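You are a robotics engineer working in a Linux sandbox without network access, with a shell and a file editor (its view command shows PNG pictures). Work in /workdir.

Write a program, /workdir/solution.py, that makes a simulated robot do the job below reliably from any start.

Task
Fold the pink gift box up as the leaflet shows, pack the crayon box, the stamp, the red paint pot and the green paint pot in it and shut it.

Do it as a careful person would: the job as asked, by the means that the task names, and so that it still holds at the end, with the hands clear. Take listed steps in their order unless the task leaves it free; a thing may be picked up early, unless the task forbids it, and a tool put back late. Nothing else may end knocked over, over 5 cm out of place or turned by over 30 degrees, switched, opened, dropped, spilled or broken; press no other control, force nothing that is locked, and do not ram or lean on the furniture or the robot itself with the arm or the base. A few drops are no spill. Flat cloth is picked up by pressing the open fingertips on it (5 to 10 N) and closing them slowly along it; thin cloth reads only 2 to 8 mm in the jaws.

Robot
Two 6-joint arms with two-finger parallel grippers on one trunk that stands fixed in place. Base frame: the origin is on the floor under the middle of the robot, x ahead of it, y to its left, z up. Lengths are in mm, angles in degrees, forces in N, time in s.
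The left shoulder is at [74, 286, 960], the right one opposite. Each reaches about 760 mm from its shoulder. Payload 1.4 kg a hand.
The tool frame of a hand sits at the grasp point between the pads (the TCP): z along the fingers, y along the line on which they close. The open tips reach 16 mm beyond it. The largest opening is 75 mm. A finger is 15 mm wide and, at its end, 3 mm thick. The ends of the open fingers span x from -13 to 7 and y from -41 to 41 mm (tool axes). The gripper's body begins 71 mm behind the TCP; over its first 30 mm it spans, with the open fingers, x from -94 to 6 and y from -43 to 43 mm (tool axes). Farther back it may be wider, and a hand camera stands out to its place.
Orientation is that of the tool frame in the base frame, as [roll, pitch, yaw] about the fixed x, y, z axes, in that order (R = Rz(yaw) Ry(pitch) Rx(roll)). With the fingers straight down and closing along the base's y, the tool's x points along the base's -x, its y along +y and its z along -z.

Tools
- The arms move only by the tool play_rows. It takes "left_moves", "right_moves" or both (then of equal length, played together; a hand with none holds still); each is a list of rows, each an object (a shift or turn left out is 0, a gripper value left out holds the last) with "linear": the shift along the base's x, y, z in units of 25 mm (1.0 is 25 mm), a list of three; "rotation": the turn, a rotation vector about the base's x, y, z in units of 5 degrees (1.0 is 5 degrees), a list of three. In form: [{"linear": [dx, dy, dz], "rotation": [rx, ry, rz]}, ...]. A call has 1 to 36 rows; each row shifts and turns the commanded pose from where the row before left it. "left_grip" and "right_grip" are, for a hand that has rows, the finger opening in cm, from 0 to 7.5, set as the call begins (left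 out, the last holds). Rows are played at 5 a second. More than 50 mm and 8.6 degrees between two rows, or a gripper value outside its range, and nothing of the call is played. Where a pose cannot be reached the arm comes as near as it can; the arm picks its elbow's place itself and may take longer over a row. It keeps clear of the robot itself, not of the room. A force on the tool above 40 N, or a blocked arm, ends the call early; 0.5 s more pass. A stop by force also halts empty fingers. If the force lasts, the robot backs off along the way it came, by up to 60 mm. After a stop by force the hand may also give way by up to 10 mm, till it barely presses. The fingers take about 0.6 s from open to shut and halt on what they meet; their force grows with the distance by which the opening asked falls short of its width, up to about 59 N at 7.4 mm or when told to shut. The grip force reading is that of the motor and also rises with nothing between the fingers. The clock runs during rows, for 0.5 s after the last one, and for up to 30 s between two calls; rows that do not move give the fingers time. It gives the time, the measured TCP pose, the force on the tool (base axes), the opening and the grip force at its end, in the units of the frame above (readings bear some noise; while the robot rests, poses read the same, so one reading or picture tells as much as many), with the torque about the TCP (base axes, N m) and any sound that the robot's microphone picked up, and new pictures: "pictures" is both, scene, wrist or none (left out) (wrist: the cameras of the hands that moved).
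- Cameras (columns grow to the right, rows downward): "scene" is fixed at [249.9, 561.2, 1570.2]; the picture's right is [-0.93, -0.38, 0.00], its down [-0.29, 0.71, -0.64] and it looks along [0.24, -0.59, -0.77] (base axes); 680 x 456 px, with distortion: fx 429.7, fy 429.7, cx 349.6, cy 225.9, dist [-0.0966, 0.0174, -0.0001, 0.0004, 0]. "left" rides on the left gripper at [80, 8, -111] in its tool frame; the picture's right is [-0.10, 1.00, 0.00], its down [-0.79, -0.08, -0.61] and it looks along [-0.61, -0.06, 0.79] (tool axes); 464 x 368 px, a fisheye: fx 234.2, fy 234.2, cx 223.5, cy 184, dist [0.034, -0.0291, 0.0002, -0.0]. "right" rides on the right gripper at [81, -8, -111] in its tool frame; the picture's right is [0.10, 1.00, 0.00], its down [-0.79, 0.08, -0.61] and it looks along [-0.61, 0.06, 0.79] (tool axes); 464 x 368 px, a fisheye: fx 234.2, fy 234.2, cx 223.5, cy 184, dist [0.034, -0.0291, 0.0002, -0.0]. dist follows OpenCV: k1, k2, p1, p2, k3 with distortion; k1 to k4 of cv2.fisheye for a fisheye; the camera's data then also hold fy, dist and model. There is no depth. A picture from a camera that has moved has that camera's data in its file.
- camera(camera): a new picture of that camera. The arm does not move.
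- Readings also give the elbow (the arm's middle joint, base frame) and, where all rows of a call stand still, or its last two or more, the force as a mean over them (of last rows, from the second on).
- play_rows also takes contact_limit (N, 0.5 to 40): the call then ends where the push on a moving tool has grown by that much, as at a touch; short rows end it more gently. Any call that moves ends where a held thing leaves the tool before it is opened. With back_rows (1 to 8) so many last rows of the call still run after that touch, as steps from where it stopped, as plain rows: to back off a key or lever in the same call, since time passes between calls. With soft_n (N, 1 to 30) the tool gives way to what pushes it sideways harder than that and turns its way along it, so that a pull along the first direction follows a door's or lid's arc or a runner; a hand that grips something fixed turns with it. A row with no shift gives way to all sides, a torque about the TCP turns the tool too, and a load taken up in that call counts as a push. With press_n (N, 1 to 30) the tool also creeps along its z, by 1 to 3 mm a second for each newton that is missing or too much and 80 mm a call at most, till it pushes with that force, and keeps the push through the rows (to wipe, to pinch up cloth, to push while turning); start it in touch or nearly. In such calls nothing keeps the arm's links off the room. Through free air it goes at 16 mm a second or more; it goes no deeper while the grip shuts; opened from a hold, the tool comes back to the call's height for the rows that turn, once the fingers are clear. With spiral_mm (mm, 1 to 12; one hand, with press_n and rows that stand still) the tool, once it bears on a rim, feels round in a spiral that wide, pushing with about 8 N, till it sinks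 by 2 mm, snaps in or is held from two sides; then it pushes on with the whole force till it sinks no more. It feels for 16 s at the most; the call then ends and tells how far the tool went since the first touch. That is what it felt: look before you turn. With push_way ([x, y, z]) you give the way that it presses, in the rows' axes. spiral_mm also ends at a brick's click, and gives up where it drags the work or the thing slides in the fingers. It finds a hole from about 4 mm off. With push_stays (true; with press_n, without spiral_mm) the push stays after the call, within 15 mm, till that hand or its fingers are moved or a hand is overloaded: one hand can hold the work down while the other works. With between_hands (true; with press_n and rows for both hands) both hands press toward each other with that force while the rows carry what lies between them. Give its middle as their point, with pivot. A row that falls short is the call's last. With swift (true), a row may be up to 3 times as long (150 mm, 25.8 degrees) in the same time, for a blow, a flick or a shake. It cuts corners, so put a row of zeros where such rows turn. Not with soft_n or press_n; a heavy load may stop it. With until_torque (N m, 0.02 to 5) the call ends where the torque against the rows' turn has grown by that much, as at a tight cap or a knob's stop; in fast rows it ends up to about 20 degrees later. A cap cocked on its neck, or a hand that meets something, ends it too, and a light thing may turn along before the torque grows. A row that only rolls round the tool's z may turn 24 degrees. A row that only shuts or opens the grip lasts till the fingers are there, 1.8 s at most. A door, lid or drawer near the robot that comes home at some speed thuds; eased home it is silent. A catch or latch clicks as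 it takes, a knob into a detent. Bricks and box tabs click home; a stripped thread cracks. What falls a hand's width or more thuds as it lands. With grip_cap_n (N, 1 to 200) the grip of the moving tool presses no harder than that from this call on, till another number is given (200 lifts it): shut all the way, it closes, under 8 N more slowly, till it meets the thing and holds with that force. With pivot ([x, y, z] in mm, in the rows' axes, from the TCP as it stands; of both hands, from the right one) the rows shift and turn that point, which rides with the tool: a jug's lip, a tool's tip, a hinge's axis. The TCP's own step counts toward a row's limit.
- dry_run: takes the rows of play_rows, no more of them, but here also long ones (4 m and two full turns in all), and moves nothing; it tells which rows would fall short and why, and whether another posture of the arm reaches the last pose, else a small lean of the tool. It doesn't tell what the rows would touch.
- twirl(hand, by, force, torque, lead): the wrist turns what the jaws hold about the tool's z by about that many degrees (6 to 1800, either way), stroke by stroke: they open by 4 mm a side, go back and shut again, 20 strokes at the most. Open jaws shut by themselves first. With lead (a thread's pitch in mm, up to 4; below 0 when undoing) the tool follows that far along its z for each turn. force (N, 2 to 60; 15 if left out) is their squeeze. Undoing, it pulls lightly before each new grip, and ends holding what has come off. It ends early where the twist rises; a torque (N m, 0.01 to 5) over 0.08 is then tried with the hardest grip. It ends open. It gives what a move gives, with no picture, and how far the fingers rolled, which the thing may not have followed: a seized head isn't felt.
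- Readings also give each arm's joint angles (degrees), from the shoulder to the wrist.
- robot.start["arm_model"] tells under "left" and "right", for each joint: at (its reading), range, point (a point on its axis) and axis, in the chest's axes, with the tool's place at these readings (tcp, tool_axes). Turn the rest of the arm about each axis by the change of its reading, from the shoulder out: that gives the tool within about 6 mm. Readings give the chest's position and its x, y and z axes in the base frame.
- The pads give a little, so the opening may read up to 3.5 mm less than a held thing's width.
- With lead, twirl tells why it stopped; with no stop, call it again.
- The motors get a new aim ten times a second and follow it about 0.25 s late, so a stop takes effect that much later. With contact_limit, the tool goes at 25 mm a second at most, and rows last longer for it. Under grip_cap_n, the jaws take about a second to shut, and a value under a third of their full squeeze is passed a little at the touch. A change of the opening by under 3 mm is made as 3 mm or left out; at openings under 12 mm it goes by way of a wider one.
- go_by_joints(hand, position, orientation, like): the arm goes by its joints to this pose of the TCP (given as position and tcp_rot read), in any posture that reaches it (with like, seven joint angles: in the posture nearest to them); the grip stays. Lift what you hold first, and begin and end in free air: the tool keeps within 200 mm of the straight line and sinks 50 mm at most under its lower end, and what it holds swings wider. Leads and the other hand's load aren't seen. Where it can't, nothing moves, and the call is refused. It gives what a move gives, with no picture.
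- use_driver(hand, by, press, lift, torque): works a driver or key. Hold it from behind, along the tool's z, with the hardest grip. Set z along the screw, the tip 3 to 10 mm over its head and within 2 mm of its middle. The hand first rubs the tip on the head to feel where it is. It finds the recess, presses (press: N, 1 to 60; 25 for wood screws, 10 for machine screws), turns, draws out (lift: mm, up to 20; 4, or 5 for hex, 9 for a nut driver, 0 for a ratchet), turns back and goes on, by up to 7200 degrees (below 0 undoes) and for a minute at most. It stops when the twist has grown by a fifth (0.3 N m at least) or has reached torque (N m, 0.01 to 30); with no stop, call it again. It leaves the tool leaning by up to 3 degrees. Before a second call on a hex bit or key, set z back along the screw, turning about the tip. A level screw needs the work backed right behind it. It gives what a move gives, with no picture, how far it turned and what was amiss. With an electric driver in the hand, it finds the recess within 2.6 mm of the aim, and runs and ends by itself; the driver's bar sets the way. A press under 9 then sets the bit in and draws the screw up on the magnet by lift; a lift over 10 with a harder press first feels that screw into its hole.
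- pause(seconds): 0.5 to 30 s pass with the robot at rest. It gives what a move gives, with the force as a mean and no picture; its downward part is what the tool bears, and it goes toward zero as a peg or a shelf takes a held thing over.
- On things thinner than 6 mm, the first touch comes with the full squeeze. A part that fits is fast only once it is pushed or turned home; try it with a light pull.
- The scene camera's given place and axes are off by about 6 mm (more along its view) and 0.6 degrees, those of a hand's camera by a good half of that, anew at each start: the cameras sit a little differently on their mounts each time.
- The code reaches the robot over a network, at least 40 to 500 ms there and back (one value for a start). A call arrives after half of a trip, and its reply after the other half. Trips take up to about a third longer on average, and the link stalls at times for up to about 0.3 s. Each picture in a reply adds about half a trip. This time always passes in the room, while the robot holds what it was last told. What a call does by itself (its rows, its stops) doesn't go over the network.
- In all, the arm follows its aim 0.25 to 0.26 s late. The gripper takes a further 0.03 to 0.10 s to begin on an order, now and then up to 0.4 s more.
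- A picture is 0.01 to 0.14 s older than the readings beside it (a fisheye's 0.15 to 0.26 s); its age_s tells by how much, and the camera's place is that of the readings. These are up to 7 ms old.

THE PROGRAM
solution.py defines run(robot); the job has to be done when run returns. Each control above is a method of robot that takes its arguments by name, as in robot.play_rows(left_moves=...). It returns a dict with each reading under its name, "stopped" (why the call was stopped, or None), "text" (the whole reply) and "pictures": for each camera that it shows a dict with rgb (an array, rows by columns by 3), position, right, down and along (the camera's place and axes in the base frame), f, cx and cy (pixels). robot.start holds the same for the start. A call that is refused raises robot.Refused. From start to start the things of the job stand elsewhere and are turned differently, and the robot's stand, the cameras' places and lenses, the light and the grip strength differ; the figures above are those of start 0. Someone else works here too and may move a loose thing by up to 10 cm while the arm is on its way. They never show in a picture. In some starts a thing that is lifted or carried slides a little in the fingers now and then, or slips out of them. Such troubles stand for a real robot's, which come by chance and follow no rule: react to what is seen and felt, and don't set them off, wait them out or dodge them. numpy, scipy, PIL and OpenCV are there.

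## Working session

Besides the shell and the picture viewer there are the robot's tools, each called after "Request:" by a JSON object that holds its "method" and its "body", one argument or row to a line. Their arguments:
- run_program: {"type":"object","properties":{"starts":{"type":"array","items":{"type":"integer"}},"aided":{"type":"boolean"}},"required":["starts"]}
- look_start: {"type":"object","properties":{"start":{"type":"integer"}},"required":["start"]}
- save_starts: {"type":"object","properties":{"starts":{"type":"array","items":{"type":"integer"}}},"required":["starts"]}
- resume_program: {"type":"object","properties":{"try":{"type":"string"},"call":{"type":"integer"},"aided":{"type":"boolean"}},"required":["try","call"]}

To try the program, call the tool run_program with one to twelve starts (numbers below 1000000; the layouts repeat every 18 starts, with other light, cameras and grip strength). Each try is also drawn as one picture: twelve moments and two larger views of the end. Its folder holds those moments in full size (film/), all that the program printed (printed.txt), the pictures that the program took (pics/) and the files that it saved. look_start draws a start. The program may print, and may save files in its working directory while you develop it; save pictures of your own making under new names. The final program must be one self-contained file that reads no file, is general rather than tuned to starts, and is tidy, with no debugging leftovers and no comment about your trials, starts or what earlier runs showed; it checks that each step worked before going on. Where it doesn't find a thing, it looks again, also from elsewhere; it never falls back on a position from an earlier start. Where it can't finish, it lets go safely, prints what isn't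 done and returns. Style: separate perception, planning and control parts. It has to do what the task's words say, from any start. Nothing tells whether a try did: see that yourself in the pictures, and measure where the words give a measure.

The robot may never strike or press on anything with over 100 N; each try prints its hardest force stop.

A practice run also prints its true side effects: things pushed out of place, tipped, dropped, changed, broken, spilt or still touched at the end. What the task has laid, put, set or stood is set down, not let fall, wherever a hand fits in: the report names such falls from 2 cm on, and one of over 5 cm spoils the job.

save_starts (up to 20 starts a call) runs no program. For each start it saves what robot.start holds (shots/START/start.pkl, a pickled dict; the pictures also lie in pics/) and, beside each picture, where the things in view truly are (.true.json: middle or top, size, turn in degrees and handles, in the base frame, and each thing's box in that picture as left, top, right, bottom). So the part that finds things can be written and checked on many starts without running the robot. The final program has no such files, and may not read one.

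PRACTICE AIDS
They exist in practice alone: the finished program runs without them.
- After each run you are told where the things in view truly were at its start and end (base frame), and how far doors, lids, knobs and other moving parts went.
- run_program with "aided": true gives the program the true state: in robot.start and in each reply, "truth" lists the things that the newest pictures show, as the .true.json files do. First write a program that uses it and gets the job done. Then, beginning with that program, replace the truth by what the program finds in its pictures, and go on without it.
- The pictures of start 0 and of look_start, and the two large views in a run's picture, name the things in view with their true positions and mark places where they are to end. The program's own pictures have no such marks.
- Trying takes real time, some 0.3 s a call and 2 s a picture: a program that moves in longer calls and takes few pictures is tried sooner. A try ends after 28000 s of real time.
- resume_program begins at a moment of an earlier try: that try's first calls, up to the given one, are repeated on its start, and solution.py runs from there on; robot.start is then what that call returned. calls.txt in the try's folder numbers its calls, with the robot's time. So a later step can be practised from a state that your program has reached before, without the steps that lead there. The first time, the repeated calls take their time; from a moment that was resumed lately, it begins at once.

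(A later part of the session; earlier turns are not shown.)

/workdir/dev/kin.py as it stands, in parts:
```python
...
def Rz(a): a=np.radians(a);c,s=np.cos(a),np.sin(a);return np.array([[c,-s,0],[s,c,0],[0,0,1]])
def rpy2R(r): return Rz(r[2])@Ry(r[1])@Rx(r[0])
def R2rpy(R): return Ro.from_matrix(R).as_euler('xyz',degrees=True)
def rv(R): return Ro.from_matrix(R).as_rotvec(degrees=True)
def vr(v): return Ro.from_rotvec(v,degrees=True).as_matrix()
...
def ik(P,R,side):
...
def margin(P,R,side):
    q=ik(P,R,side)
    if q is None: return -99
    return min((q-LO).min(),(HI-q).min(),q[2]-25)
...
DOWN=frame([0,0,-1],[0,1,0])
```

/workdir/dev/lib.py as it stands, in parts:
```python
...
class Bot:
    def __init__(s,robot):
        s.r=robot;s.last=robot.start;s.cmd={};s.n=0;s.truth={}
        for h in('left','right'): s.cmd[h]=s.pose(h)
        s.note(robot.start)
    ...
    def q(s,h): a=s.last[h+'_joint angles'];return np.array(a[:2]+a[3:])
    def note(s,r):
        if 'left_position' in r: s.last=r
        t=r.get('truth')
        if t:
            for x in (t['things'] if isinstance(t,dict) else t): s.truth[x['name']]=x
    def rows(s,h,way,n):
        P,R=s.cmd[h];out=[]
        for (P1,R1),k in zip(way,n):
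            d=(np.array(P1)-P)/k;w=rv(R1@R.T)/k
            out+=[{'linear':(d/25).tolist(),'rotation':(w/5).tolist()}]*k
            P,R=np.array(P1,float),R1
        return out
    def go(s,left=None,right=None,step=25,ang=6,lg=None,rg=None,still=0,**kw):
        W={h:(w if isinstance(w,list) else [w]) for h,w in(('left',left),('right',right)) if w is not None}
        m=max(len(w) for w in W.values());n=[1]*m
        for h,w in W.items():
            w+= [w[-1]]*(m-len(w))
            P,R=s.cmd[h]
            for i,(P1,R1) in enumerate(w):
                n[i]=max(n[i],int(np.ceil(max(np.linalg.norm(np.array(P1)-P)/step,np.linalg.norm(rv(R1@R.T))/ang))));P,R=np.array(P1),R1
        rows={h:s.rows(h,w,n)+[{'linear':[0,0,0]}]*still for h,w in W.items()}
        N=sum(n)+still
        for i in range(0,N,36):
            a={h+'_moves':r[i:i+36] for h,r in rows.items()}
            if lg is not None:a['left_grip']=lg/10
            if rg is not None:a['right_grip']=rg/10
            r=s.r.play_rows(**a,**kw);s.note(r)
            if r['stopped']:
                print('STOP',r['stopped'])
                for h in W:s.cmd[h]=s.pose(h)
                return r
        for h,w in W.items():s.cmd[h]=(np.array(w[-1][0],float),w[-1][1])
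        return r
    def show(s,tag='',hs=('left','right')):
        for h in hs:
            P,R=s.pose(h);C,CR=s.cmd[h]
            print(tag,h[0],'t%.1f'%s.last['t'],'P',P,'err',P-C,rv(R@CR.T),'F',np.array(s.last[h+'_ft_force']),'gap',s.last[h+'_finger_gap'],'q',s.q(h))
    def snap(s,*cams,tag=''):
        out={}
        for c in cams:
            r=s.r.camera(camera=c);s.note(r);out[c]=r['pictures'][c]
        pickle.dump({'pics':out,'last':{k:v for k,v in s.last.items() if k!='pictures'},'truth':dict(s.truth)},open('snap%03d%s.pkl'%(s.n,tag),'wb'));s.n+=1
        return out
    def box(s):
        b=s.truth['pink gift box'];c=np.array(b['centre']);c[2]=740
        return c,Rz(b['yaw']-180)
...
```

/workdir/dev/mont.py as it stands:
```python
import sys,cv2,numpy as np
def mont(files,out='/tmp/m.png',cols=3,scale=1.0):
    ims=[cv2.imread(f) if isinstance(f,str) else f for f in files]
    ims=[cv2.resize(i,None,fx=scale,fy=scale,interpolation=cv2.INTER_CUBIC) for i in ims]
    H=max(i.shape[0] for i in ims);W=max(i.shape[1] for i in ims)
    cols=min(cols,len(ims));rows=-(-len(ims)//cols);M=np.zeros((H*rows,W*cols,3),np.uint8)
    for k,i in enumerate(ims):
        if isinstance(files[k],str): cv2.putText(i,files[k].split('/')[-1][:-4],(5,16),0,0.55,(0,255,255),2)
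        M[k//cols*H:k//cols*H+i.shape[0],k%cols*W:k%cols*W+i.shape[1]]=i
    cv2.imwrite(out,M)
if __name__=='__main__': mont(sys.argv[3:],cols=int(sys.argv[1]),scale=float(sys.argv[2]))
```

View /tmp/m.png

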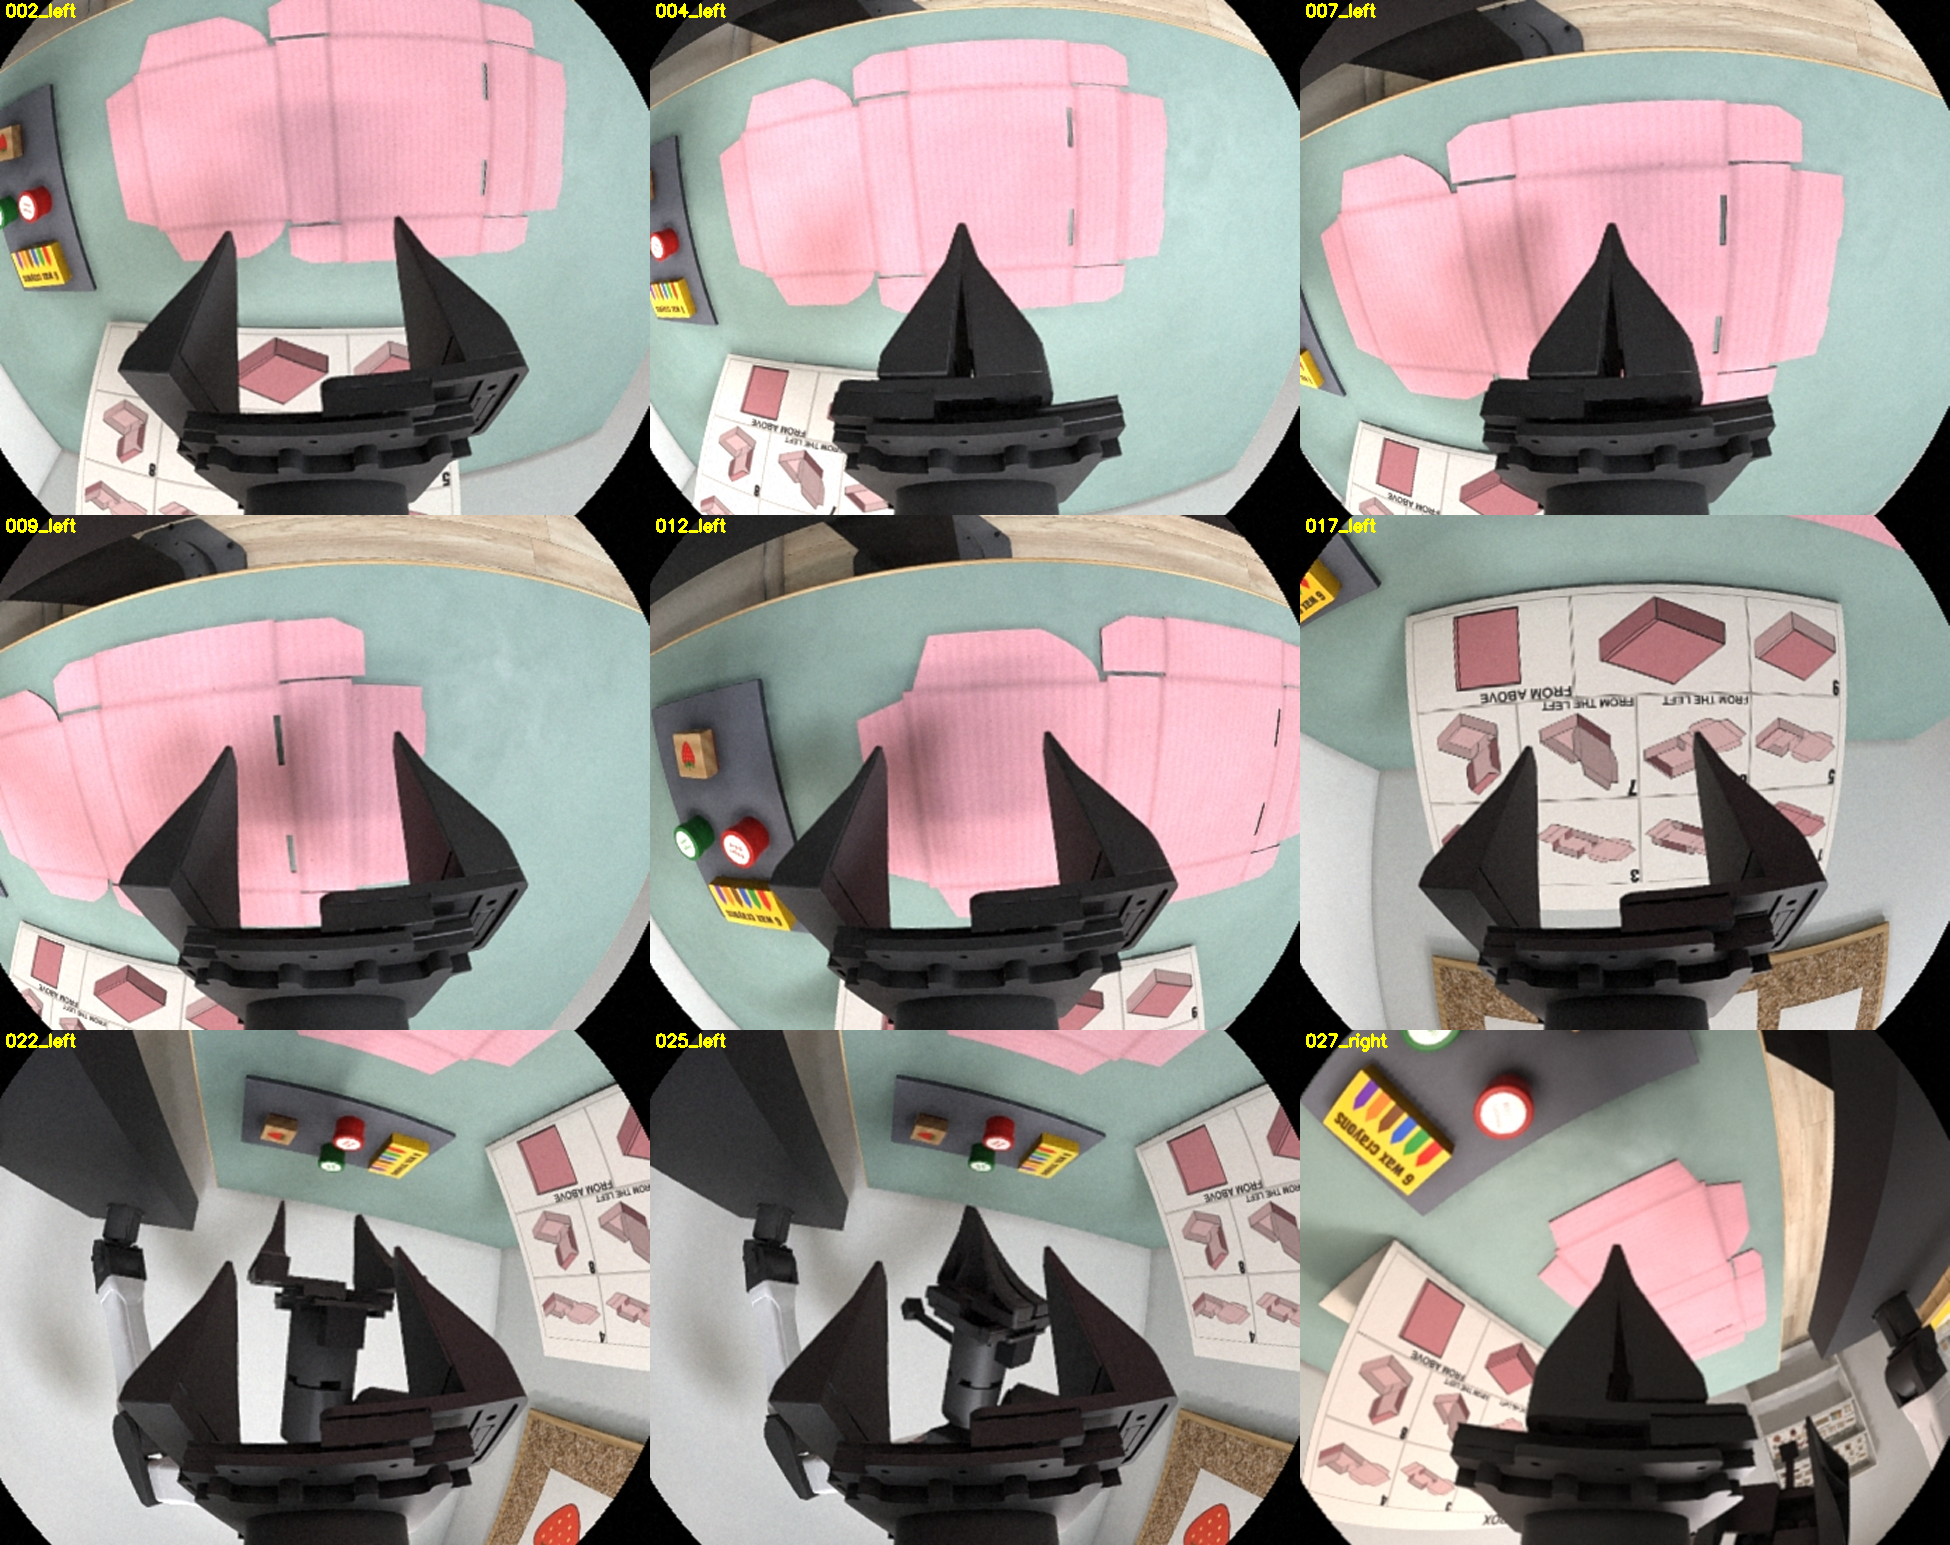

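```bash
cd /workdir/runs/003_start17/pics; python3 -c "
import cv2,sys
sys.path.insert(0,'/workdir/dev')
from mont import mont
a=cv2.imread('017_left.png')[40:290,70:400][::-1,::-1].copy()
b=cv2.imread('/workdir/shots/17/pics/000_scene.png')[10:260,60:390].copy()
c=cv2.imread('020_scene.png')[0:250,250:580].copy()
d=cv2.imread('023_scene.png')[0:250,250:580].copy()
mont([a,b,c,d],cols=2,scale=2.8)"
```

```text
(no output)
```

View /tmp/m.png

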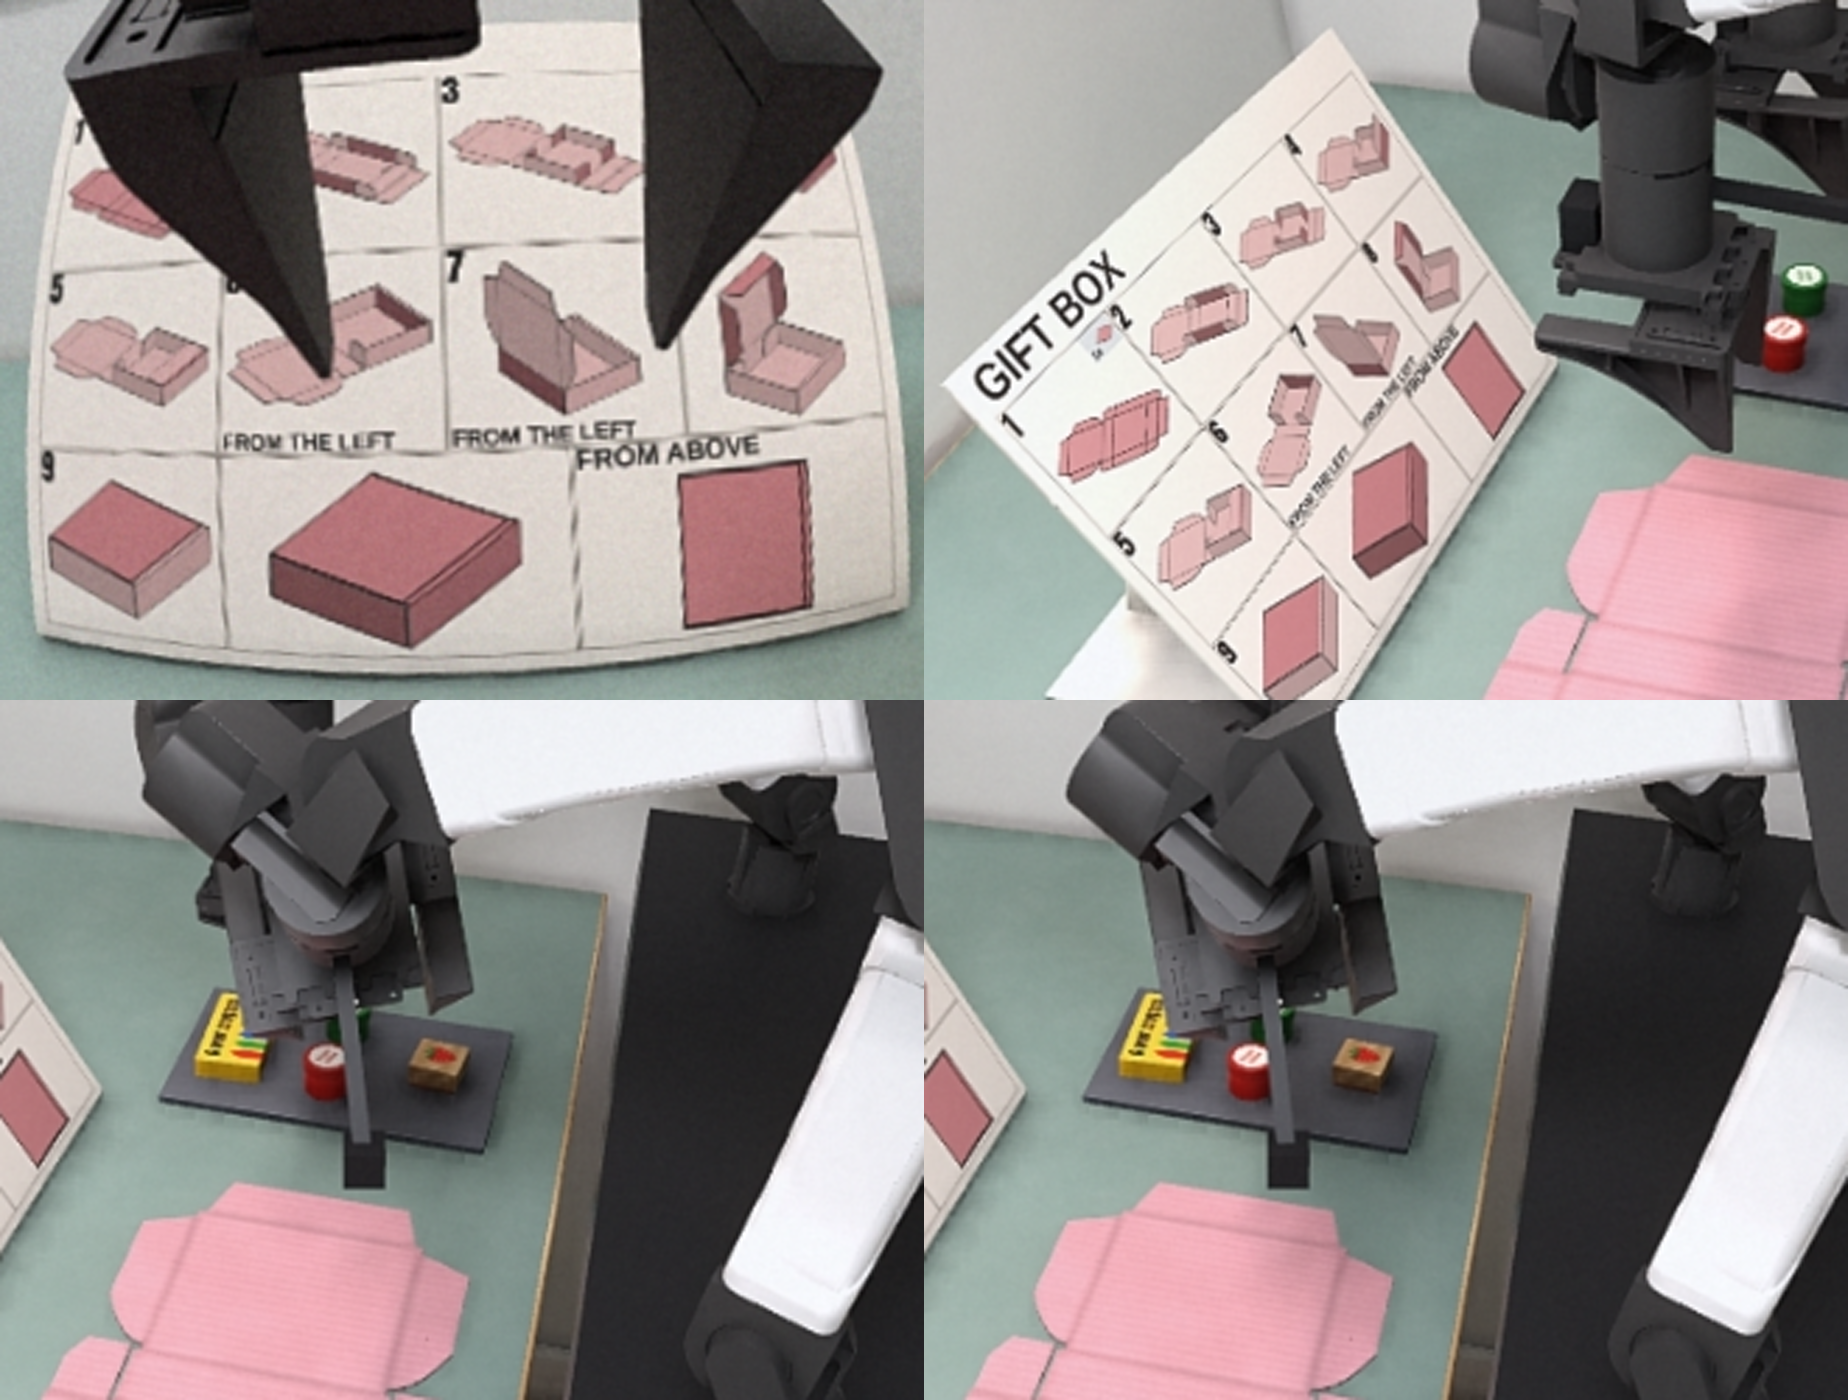

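```bash
cd /workdir; cat > dev/cam.py <<'E'
import numpy as np,cv2
from kin import *
class Cam:
    def __init__(s,p):
        s.p=p;s.rgb=p['rgb'];s.P=np.array(p['position'],float)
        U,_,V=np.linalg.svd(np.column_stack([p['right'],p['down'],p['along']]));s.R=U@V
        s.fish=p['model']=='fisheye';s.k=np.array(p['dist']);s.f=np.array([p['f'],p['fy']]);s.c=np.array([p['cx'],p['cy']])
    def pix(s,X):
        k=s.k
        if s.fish:
            r=np.hypot(X[...,0],X[...,1])+1e-9;t=np.arctan2(r,X[...,2]);t2=t*t
            d=t*(1+t2*(k[0]+t2*(k[1]+t2*(k[2]+t2*k[3]))));d=np.where(t>1.45,9,d)
            return X[...,:2]*(d/r)[...,None]*s.f+s.c
        z=np.maximum(X[...,2],1e-3);x=X[...,0]/z;y=X[...,1]/z;r=np.minimum(x*x+y*y,2.0)
        g=1+r*(k[0]+r*(k[1]+r*k[4]))
        return np.stack([x*g+2*k[2]*x*y+k[3]*(r+2*x*x),y*g+k[2]*(r+2*y*y)+2*k[3]*x*y],-1)*s.f+s.c
    def proj(s,X): return s.pix((np.asarray(X,float)-s.P)@s.R)
    def ray(s,uv):
        uv=np.asarray(uv,float).reshape(-1,2);K=np.array([[s.f[0],0,s.c[0]],[0,s.f[1],s.c[1]],[0,0,1]])
        if s.fish:
            m=(uv-s.c)/s.f;d=np.hypot(m[:,0],m[:,1])+1e-9;t=d.copy();k=s.k
            for _ in range(12): t2=t*t;t=np.minimum(d/(1+t2*(k[0]+t2*(k[1]+t2*(k[2]+t2*k[3])))),1.5)
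            v=np.column_stack([m/d[:,None]*np.sin(t)[:,None],np.cos(t)])
        else:
            m=cv2.undistortPoints(uv[:,None],K,s.k)[:,0];v=np.column_stack([m,np.ones(len(m))]);v/=np.linalg.norm(v,axis=1)[:,None]
        return v@s.R.T
    def hit(s,uv,z):
        v=s.ray(uv);return s.P+v*((z-s.P[2])/v[:,2])[:,None]
    def flat(s,c,B,xs,ys,z):
        X,Y=np.meshgrid(xs,ys,indexing='ij');W=np.stack([X,Y,np.full(X.shape,z)],-1)@B.T+c
        uv=s.proj(W).astype(np.float32);return cv2.remap(s.rgb,uv[...,0],uv[...,1],cv2.INTER_CUBIC)
E
cat > /tmp/r.py <<'E'
import sys,pickle,json;sys.path.insert(0,'dev')
from cam import *
from mont import mont
xs=np.arange(-150,150,.5);ys=np.arange(-320,200,.5)
o=[]
c=np.array([356,318,740.]);B=np.eye(3)
for f,k in[('snap000','left'),('snap001','left'),('snap004','left'),('snap008','scene')]:
    cam=Cam(pickle.load(open(f'runs/003_start17/{f}.pkl','rb'))['pics'][k])
    im=cam.flat(c,B,xs,ys,3)[...,::-1].copy()
    for x in(-86.5,86.5,-132,132):cv2.line(im,(0,int((x+150)*2)),(2000,int((x+150)*2)),(255,0,0),1)
    for y in(-76.5,76.5,-121.6,-264.7,121.3,128.4):cv2.line(im,(int((y+320)*2),0),(int((y+320)*2),2000),(255,0,0),1)
    o.append(im)
mont(o,cols=2,scale=.9)
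E
python3 /tmp/r.py
```

```text
(no output)
```

View /tmp/m.png

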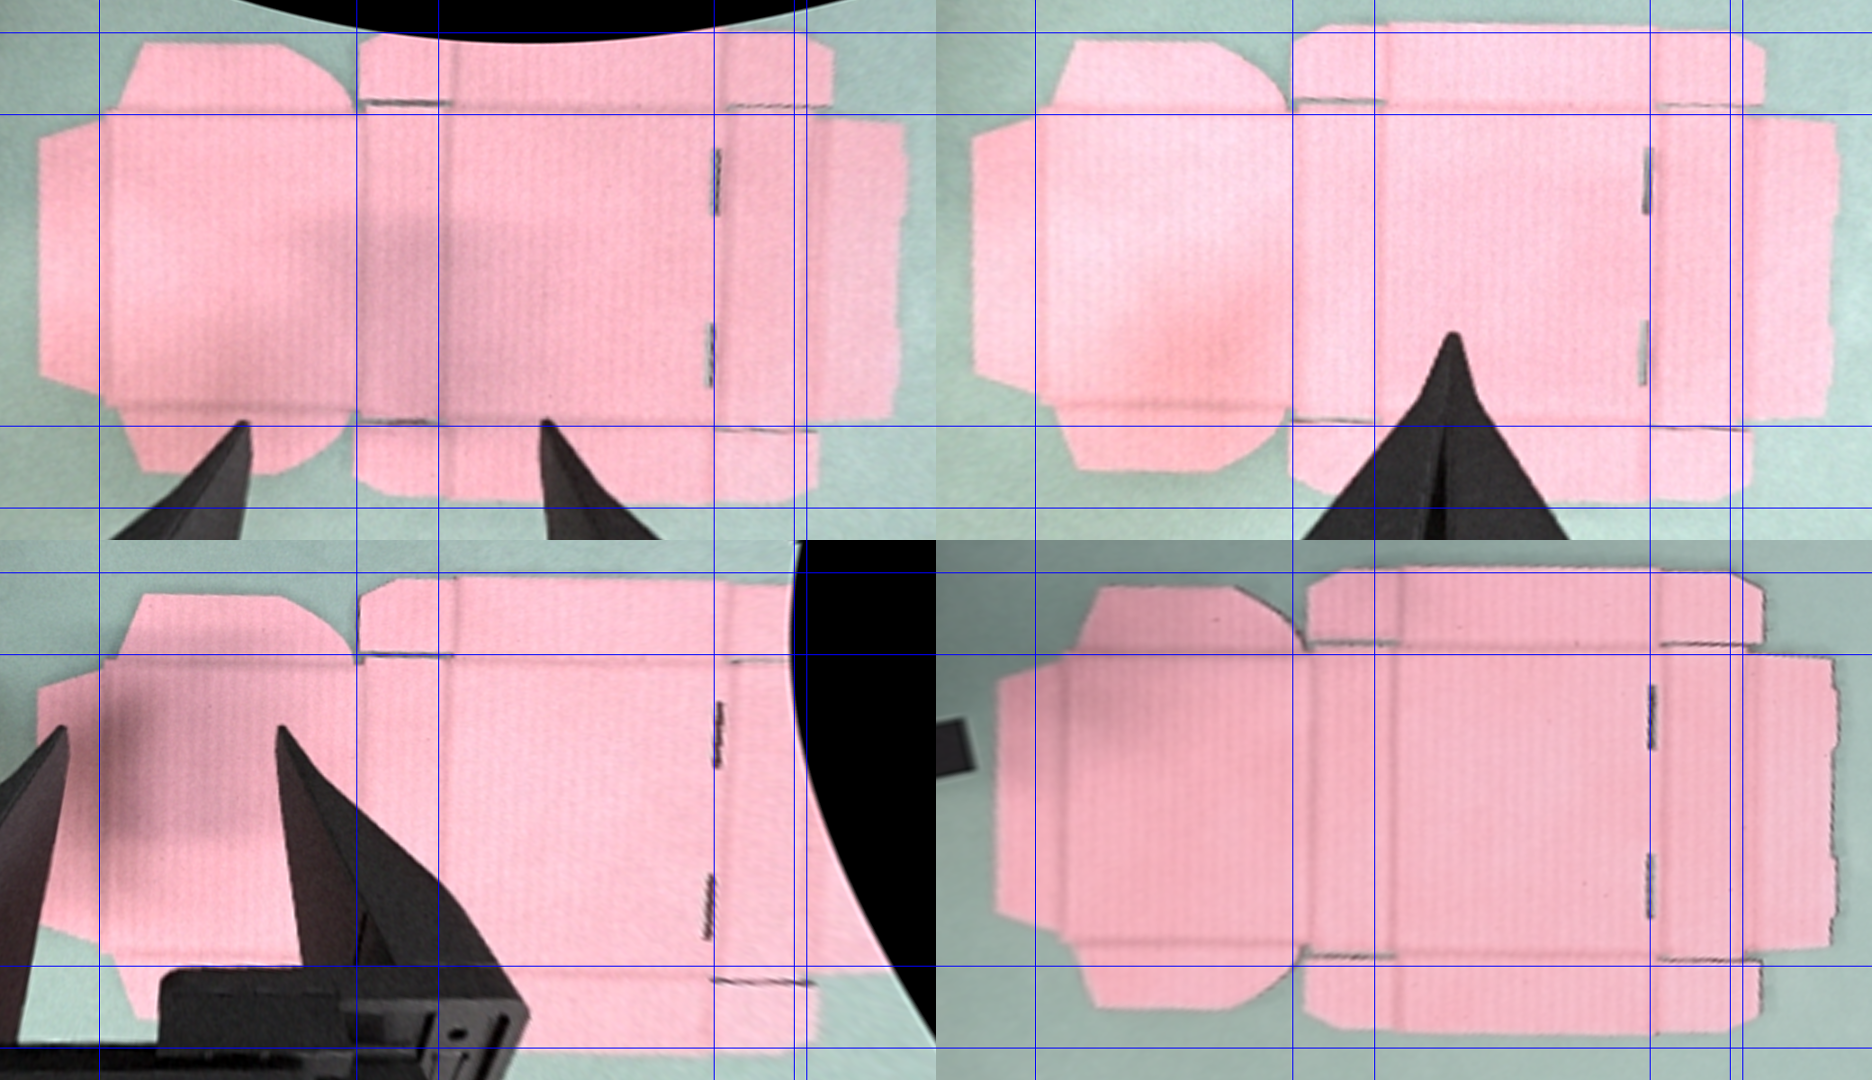

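```bash
cd /workdir; cat > dev/fit.py <<'E'
import numpy as np,cv2
from cam import *
from scipy.ndimage import map_coordinates
TH=2.6
HALF=[(0,170),(29,170),(31,173),(63,173),(65,170),(81,170),(83,128.4),(86.5,121.3),None,(88,130),(121,130),(130,113),(130,73.3),(132,73.3),(132,-73.3),(130,-73.3),(130,-104),(120,-124),(88,-124),None,
 (82,-124),(92,-128),(104,-141),(116.5,-165),(116.5,-243),(82,-257),(82,-264.7),(78,-264.7),(66,-301),(0,-301)]
def outline(half=None,step=5):
    half=half or HALF;P=[];N=[]
    for sx in(1,-1):
        for a,b in zip(half[:-1],half[1:]):
            if a is None or b is None: continue
            a=np.array(a,float);b=np.array(b,float);L=np.linalg.norm(b-a)
            if L<9: continue
            t=(b-a)/L
            for u in np.linspace(3,L-3,max(1,int(L/step))):
                p=a+t*u;P.append([sx*p[0],p[1],TH]);N.append([-sx*t[1],t[0],0])
    return np.array(P),np.array(N)
def chroma(rgb):
    f=cv2.GaussianBlur(rgb.astype(np.float32),(0,0),.6)
    return f[...,0]-f[...,1],f.max(-1)
def samp(im,uv): return map_coordinates(im,[uv[...,1],uv[...,0]],order=1,mode='constant',cval=0)
def fit_flat(cam,c,B,spans=(25,14,8,4,3),half=None,wrot=0.02):
    """moves cam so that the outline fits"""
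    P,N=outline(half);W=P@B.T+c;Nw=N@B.T;ch,val=chroma(cam.rgb)
    for sp in spans:
        # lower edge is the silhouette where the cut face is seen
        v=cam.P-W;Wk=W.copy();face=(v*Nw).sum(1)>0;Wk[face,2]-=TH*.5
        u=cam.proj(Wk);t=cam.proj(Wk+np.cross(Nw,[0,0,1]))-u;t/=np.linalg.norm(t,axis=1)[:,None]+1e-9
        n=np.column_stack([t[:,1],-t[:,0]]);n*=np.sign(((cam.proj(Wk+Nw)-u)*n).sum(1))[:,None]
        s=np.arange(-sp-2,sp+2.01,.5);uv=u[:,None]+n[:,None]*s[None,:,None]
        C=samp(ch,uv);V=samp(val,uv)
        g=C[:,:-8]-C[:,8:];ok=(C[:,:-8]>15)&(C[:,8:]<5)&(V[:,8:]>60)
        g=np.where(ok,g,0);k=g.argmax(1);good=g.max(1)>25;i=np.arange(len(k))
        win=np.stack([C[i,k+j] for j in range(9)],1);fr=np.clip((win-win[:,8:])/(win[:,:1]-win[:,8:]+1e-6),0,1)
        d=s[k]+.5*(fr.sum(1)-.5);tg=u+n*d[:,None]
        for it in range(4):
            X=(Wk-cam.P)@cam.R;u0=cam.pix(X);r=((tg-u0)*n).sum(1);J=[]
            for a in np.eye(3):J.append(((cam.pix(X-a*.1)-u0)*n).sum(1)/.1)
            for a in np.eye(3):J.append(((cam.pix(X-np.cross(a,X)*np.radians(.02))-u0)*n).sum(1)/.02)
            J=np.array(J).T;w=good/(1+(r/max(.6,sp/5))**2)
            x=np.linalg.solve(J.T@(J*w[:,None])+np.diag([wrot*.1]*3+[wrot]*3)*sp,J.T@(w*r))
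            cam.P=cam.P+cam.R@x[:3];cam.R=cam.R@vr(x[3:])
    return good.sum(),np.median(np.abs(r[good])) if good.any() else 9
E
cat > /tmp/r.py <<'E'
import sys,pickle,json;sys.path.insert(0,'dev')
from fit import *
from mont import mont
np.set_printoptions(precision=1,suppress=True)
xs=np.arange(-150,150.01,.25);ys=np.arange(-320,200,.25)
L=[]
c=np.array([356,318,740.]);B=np.eye(3)
for f,k in[('snap000','left'),('snap001','left'),('snap002','left'),('snap003','left'),('snap004','left'),('snap008','scene')]:
    L.append((Cam(pickle.load(open(f'runs/003_start17/{f}.pkl','rb'))['pics'][k]),c,B))
for i in [0,2,3,5,6,8,10,13,17]:
    b=[t for t in json.load(open(f'shots/{i}/pics/000_scene.true.json'))['things'] if t['name']=='pink gift box'][0]
    L.append((Cam(pickle.load(open(f'shots/{i}/start.pkl','rb'))['pictures']['scene']),np.array(b['centre'][:2]+[740]),Rz(b['yaw']-180)))
S=0;Wt=0
for cam,c,B in L:
    P,R=cam.P,cam.R
    print(fit_flat(cam,c,B),cam.P-P,rv(cam.R@R.T))
    im=cam.flat(c,B,xs,ys,TH)[...,::-1].astype(np.float32);w=cv2.erode((im.max(-1)>70).astype(np.float32),np.ones((9,9)))*(3 if cam.fish else 1)
    S=S+im*w[...,None];Wt=Wt+w
S=S+S[::-1];Wt=Wt+Wt[::-1]
im=(S/(Wt[...,None]+1e-6))[560:].clip(0,255).astype(np.uint8)
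for x in range(0,141,10):
    for y in range(-310,200,10):cv2.circle(im,(int((y+320)*4),int((x+10)*4)),2 if x%50==0 and y%50==0 else 1,(255,0,0),-1)
for y in range(-300,200,50):cv2.putText(im,str(y),(int((y+320)*4)-10,20),0,.6,(0,0,0),1)
cv2.imwrite('/tmp/m.png',im)
E
python3 /tmp/r.py
```

```text
(np.int64(219), np.float64(0.4093560302283178)) [-5.6  0.6 -4.1] [-0.7 -1.8  1. ]
(np.int64(248), np.float64(0.39839313245059604)) [-7.1 -4.8 -5.1] [ 0.  -1.9  0.9]
(np.int64(215), np.float64(0.32803240207243456)) [-6.8 -4.1 -4. ] [-0.  -1.9  1. ]
(np.int64(171), np.float64(0.3933259287000522)) [-8.8 -5.2 -3.7] [ 0.6 -2.5  1.2]
(np.int64(157), np.float64(0.3437947269414463)) [-3.5 -0.4 -2.6] [-0.4 -1.1  1.2]
(np.int64(261), np.float64(0.2688464119938687)) [-2.7 -3.8 10.9] [ 0.  -0.1  0.5]
(np.int64(206), np.float64(0.08318642991934884)) [-10.9 -17.8 -18.6] [ 0.1 -0.6  0.6]
(np.int64(246), np.float64(0.207275708092915)) [ 3.6 -4.2  9.4] [ 0.9  0.  -0.7]
(np.int64(205), np.float64(0.17885686372498308)) [  5.4 -11.4   2.1] [ 0.7  0.4 -0.8]
(np.int64(256), np.float64(0.12503449361565946)) [-1.7 -1.5  2.6] [ 0.2 -0.7  0.4]
(np.int64(245), np.float64(0.17384254982685235)) [14.8 -3.5 -3.3] [-0.2  0.  -0.6]
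(np.int64(262), np.float64(0.10811396268451587)) [  5.1 -12.7 -12.5] [0.3 0.7 0.2]
(np.int64(261), np.float64(0.12725143508035477)) [ -1.1 -13.6  -1.9] [-0.3  0.   0.2]
(np.int64(260), np.float64(0.13445498328266464)) [ -2.2 -11.8   2.2] [ 0.6 -0.3  0.3]
(np.int64(261), np.float64(0.2223355568834081)) [-2.1 -3.9 10.9] [ 0.  -0.1  0.5]
```

View /tmp/m.png

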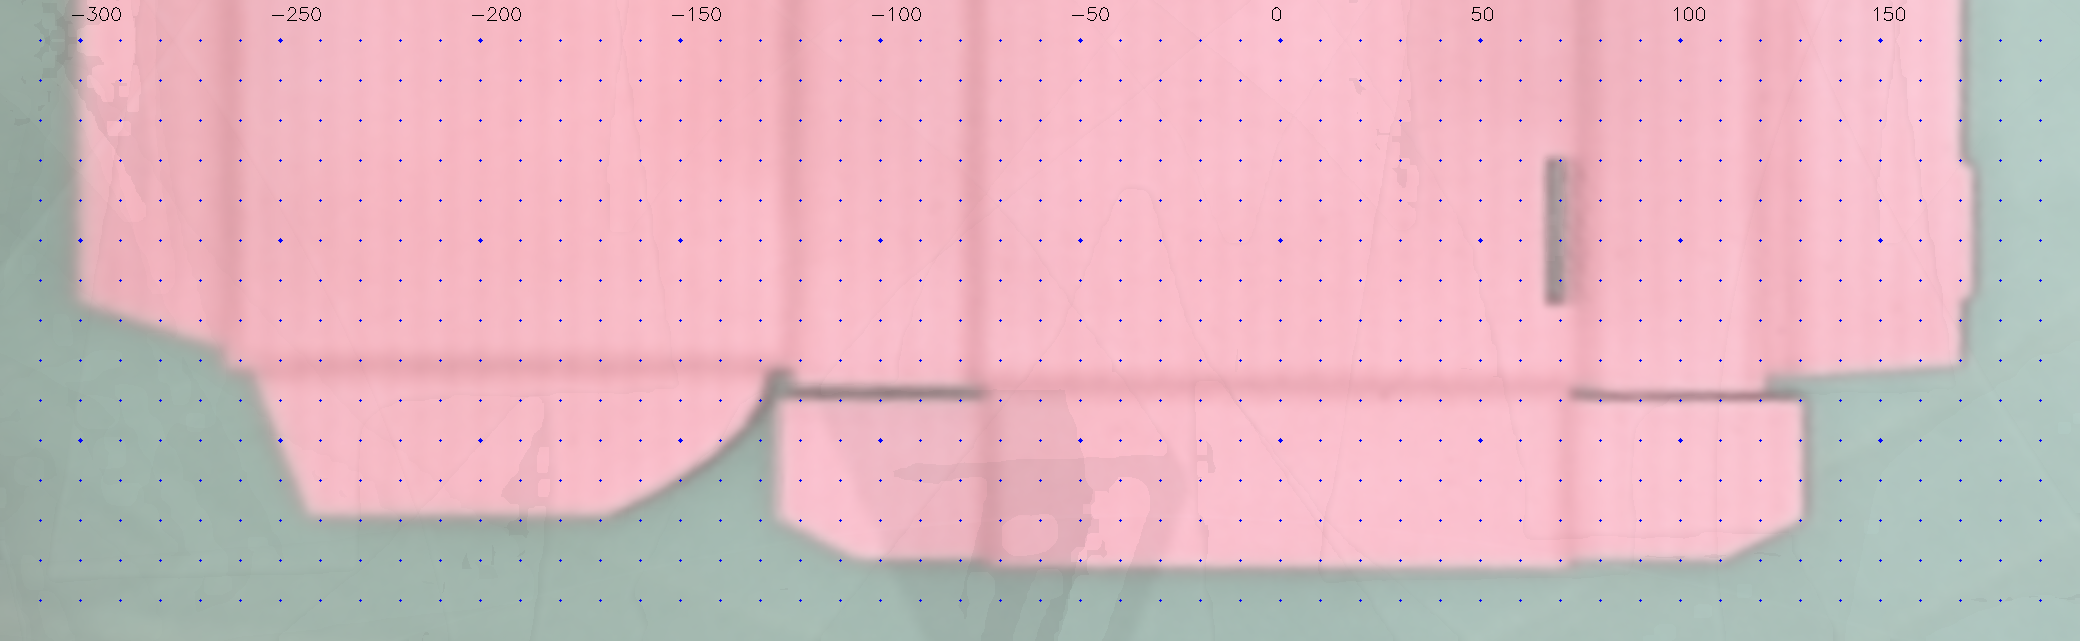

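```bash
cd /workdir; python3 - <<'E'
import re
s=open('dev/fit.py').read()
a=s.index('HALF=');b=s.index('def outline')
s=s[:a]+'''HALF=[(0,170.2),(30,170.2),(32,173.2),(63,173.2),(65,170.2),(81.5,170.2),(83.5,134),None,(89.5,130.4),(119.5,130.4),(129.5,112),(129.5,73.3),(131.8,73.3),(131.8,-73.3),(129.5,-73.3),(129.5,-106.5),(119.5,-125.3),(98,-125.3),None,
 (95,-132.5),(104,-141.5),(118.8,-167),(118.8,-243),(82.5,-256),(82,-264.7),(77,-264.7),(65,-300.5),(0,-300.5)]
'''+s[b:]
open('dev/fit.py','w').write(s)
s=open('dev/lib.py').read()
s=s.replace("        rows={h:s.rows","""        for h,w in W.items():
            for P1,R1 in w:
                if margin(P1,R1,h)<0: print('UNREACHABLE',h,np.array(P1),ik(P1,R1,h))
        rows={h:s.rows""")
s=s.replace("if r['stopped']:\n                print('STOP',r['stopped'])","if r['stopped'] or 'out of reach' in r['text']:\n                print('STOP',r['stopped'],[l for l in r['text'].split('\\n') if 'reach' in l])")
open('dev/lib.py','w').write(s)
E
python3 /tmp/r.py | head -8
cat > solution.py <<'E'
import sys,os,time
sys.path.insert(0,'/workdir/dev')
from lib import *
def run(robot):
    b=Bot(robot);c,B=b.box();rng=np.random.default_rng(1)
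    b.snap('scene')
    b.go(right=([300,-400,1000],DOWN),rg=0)
    for h in('left','right'):
        n=0
        while n<22:
            P=c+B@[rng.uniform(-110,110),rng.uniform(-200,80),rng.uniform(70,170)]
            R=vr([rng.uniform(-40,40),rng.uniform(-35,25),0])@Rz(rng.uniform(-100,100))@DOWN
            if margin(P,R,h)<8: continue
            look=R@[-.61,0,.79];C=P+R@[80,0,-111]
            if look[2]>-.55:continue
            hit=B.T@(C+look*(740-C[2])/look[2]-c)
            if abs(hit[0])>110 or abs(hit[1]+60)>170:continue
            P0,R0=b.cmd[h]
            if min(margin(P0+(P-P0)*u,vr(rv(R@R0.T)*u)@R0,h) for u in np.linspace(0,1,12))<3:continue
            b.go(**{h:(P,R),h[0]+'g':0},step=40,ang=8,still=1);b.show(n,[h]);b.snap(h,tag=h);n+=1
        if h=='left':
            P0,R0=b.cmd[h];b.go(left=[(P0+[0,0,50],R0),([300,450,980],DOWN)],step=40,ang=8)
E
```

```text
(np.int64(210), np.float64(0.2913138121461879)) [-6.1 -1.2 -4.1] [-0.4 -1.8  0.9]
(np.int64(241), np.float64(0.14746223104319486)) [-7.3 -3.7 -5.1] [-0.1 -2.   1. ]
(np.int64(211), np.float64(0.10213742712881409)) [-7.6 -3.4 -4.4] [-0.1 -2.1  1.1]
(np.int64(166), np.float64(0.1022542337530167)) [-8.2 -4.5 -3.5] [ 0.5 -2.4  1.2]
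(np.int64(152), np.float64(0.09333416495870148)) [-5.2 -1.  -4.5] [-0.4 -1.5  1.1]
(np.int64(262), np.float64(0.04771311089512063)) [-2.2 -3.5 10.3] [ 0.  -0.1  0.5]
(np.int64(206), np.float64(0.042415735120214335)) [ -6.6 -15.6 -17.3] [ 0.  -0.3  0.6]
(np.int64(246), np.float64(0.07806966931838696)) [ 3.1 -4.4  9.2] [ 0.9 -0.  -0.7]
```

Request:
{"method": "run_program", "body": {
  "starts": [11],
  "aided": true
}}

```text
start 11: the simulator could not run this start; take another
```

Request:
{"method": "run_program", "body": {
  "starts": [29],
  "aided": true
}}

```text
start 29: the simulator could not run this start; take another
```

```bash
cd /workdir; ls runs runs/004*; cat runs/004*/printed.txt | tail
```

```text
runs:
002_start17
003_start17
004_start11
005_start29

runs/004_start11:
pics
printed.txt
snap000.pkl
solution.py
```

```bash
cd /workdir; ls -la --time-style=full-iso runs/004_start11 runs/005_start29; timeout 20 python3 -c "
import sys,pickle;sys.path.insert(0,'dev')
from kin import *
s=pickle.load(open('shots/11/start.pkl','rb'))
print('margin at the start pose',margin(np.array(s['left_position']),rpy2R(s['left_tcp_rot']),'left'),s['left_joint angles'])"; ps aux | grep -c python
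```

```text
runs/004_start11:
total 940
drwxr-xr-x 4 agent agent   4096 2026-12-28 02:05:07.441776360 +0000 .
drwxr-xr-x 6 agent agent   4096 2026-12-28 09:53:21.646961327 +0000 ..
drwxr-xr-x 2 agent agent   4096 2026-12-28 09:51:46.222957302 +0000 .link
drwxr-xr-x 2 agent agent   4096 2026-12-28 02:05:07.405088480 +0000 pics
-rw-r--r-- 1 agent agent      0 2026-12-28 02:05:06.220574403 +0000 printed.txt
-rw-r--r-- 1 agent agent 939918 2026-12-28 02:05:07.446936190 +0000 snap000.pkl
-rw-r--r-- 1 agent agent   1028 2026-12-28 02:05:05.906861409 +0000 solution.py

runs/005_start29:
total 940
drwxr-xr-x 4 agent agent   4096 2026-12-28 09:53:23.210961392 +0000 .
drwxr-xr-x 6 agent agent   4096 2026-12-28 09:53:21.646961327 +0000 ..
drwxr-xr-x 2 agent agent   4096 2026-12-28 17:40:01.944142332 +0000 .link
drwxr-xr-x 2 agent agent   4096 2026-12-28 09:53:23.201864376 +0000 pics
-rw-r--r-- 1 agent agent      0 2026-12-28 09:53:21.932958248 +0000 printed.txt
-rw-r--r-- 1 agent agent 939925 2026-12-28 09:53:23.217142767 +0000 snap000.pkl
-rw-r--r-- 1 agent agent   1028 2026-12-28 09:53:21.652122537 +0000 solution.py
margin at the start pose 1.4775388264138627 [45.9, 21.6, 0.0, 71.4, 86.5, 90.3, 45.8]
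2
```

```bash
cd /workdir
cat >> dev/lib.py <<'E'
import threading,time,os,sys
def watchdog(total=1500,idle=200):
    t0=time.time()
    def w():
        while True:
            time.sleep(2)
            if time.time()-t0>total or time.time()-Bot.beat>idle:
                print('WATCHDOG',flush=True);import faulthandler;faulthandler.dump_traceback(sys.stderr)
                import _thread;_thread.interrupt_main();time.sleep(20);os._exit(3)
    Bot.beat=time.time();threading.Thread(target=w,daemon=True).start()
E
sed -i 's/    def note(s,r):/    def note(s,r):\n        Bot.beat=time.time()/; s/        s.r=robot;s.last/        watchdog(total);s.r=robot;s.last/; s/def __init__(s,robot):/def __init__(s,robot,total=1200):/' dev/lib.py
cat > dev/mock.py <<'E'
import sys,os,pickle,json,importlib.util
sys.path.insert(0,'/workdir/dev')
from kin import *
class Mock:
    class Refused(Exception):pass
    def __init__(s,i):
        s.start=pickle.load(open(f'/workdir/shots/{i}/start.pkl','rb'));T={}
        for c in['scene','left','right']:
            for t in json.load(open(f'/workdir/shots/{i}/pics/000_{c}.true.json'))['things']:T[t['name']]=t
        s.start['truth']=list(T.values());s.s=dict(s.start);s.s['text']='';s.n=0
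    def out(s):
        s.n+=1
        if s.n>3000:raise SystemExit('too many calls')
        return dict(s.s)
    def put(s,h,P,R):
        q=ik(P,R,h)
        if margin(P,R,h)<0:print('   mock: unreachable',h,P.round(),None if q is None else q.round())
        s.s[h+'_position']=list(P);s.s[h+'_tcp_rot']=list(R2rpy(R))
        if q is not None:s.s[h+'_joint angles']=list(q[:2])+[0]+list(q[2:])
    def play_rows(s,**k):
        for h in('left','right'):
            rows=k.get(h+'_moves')
            if not rows:continue
            assert 1<=len(rows)<=36;json.dumps(k);n=len(rows)
            P=np.array(s.s[h+'_position']);R=rpy2R(s.s[h+'_tcp_rot'])
            for r in rows:
                d=25*np.array(r.get('linear',[0,0,0]));w=5*np.array(r.get('rotation',[0,0,0]))
                assert np.linalg.norm(d)<=50.01 and np.linalg.norm(w)<=8.61,(d,w)
                P=P+d;R=vr(w)@R;s.put(h,P,R)
            if h+'_grip' in k:assert 0<=k[h+'_grip']<=7.5;s.s[h+'_finger_gap']=k[h+'_grip']*10
        s.s['t']+=n*.2+.5;return s.out()
    def camera(s,camera):return s.out()
    def pause(s,seconds):s.s['t']+=seconds;return s.out()
    def go_by_joints(s,hand,position,orientation,like=None):s.put(hand,np.array(position),rpy2R(orientation));return s.out()
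if __name__=='__main__':
    sp=importlib.util.spec_from_file_location('sol','/workdir/solution.py');m=importlib.util.module_from_spec(sp);sp.loader.exec_module(m)
    os.makedirs('/tmp/mock',exist_ok=True);os.chdir('/tmp/mock');r=Mock(int(sys.argv[1])%18);m.run(r);print('MOCK DONE calls',r.n,'t',r.s['t'])
E
cat > solution.py <<'E'
import sys,os,time
sys.path.insert(0,'/workdir/dev')
from lib import *
def run(robot):
    b=Bot(robot,600);c,B=b.box();rng=np.random.default_rng(1)
    b.snap('scene')
    b.go(right=([330,-400,950],DOWN),left=([330,150,930],DOWN),rg=0)
    for h in('left','right'):
        n=0
        for _ in range(4000):
            if n>=18:break
            P=c+B@[rng.uniform(-110,110),rng.uniform(-200,80),rng.uniform(70,170)]
            R=vr([rng.uniform(-40,40),rng.uniform(-35,25),0])@Rz(rng.uniform(-100,100))@DOWN
            if margin(P,R,h)<8: continue
            look=R@[-.61,0,.79];C=P+R@[80,0,-111]
            if look[2]>-.55:continue
            hit=B.T@(C+look*(740-C[2])/look[2]-c)
            if abs(hit[0])>110 or abs(hit[1]+60)>170:continue
            P0,R0=b.cmd[h]
            if min(margin(P0+(P-P0)*u,vr(rv(R@R0.T)*u)@R0,h) for u in np.linspace(0,1,12))<3:continue
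            b.go(**{h:(P,R),h[0]+'g':0},step=40,ang=8,still=1);b.show(n,[h]);b.snap(h,tag=h);n+=1
        if h=='left':
            P0,R0=b.cmd[h];b.go(left=[([300,450,950],DOWN)],step=40,ang=8)
E
timeout 60 python3 dev/mock.py 11 | grep -v ' err '
```

```text
MOCK DONE calls 75 t 102.40000000000002
```

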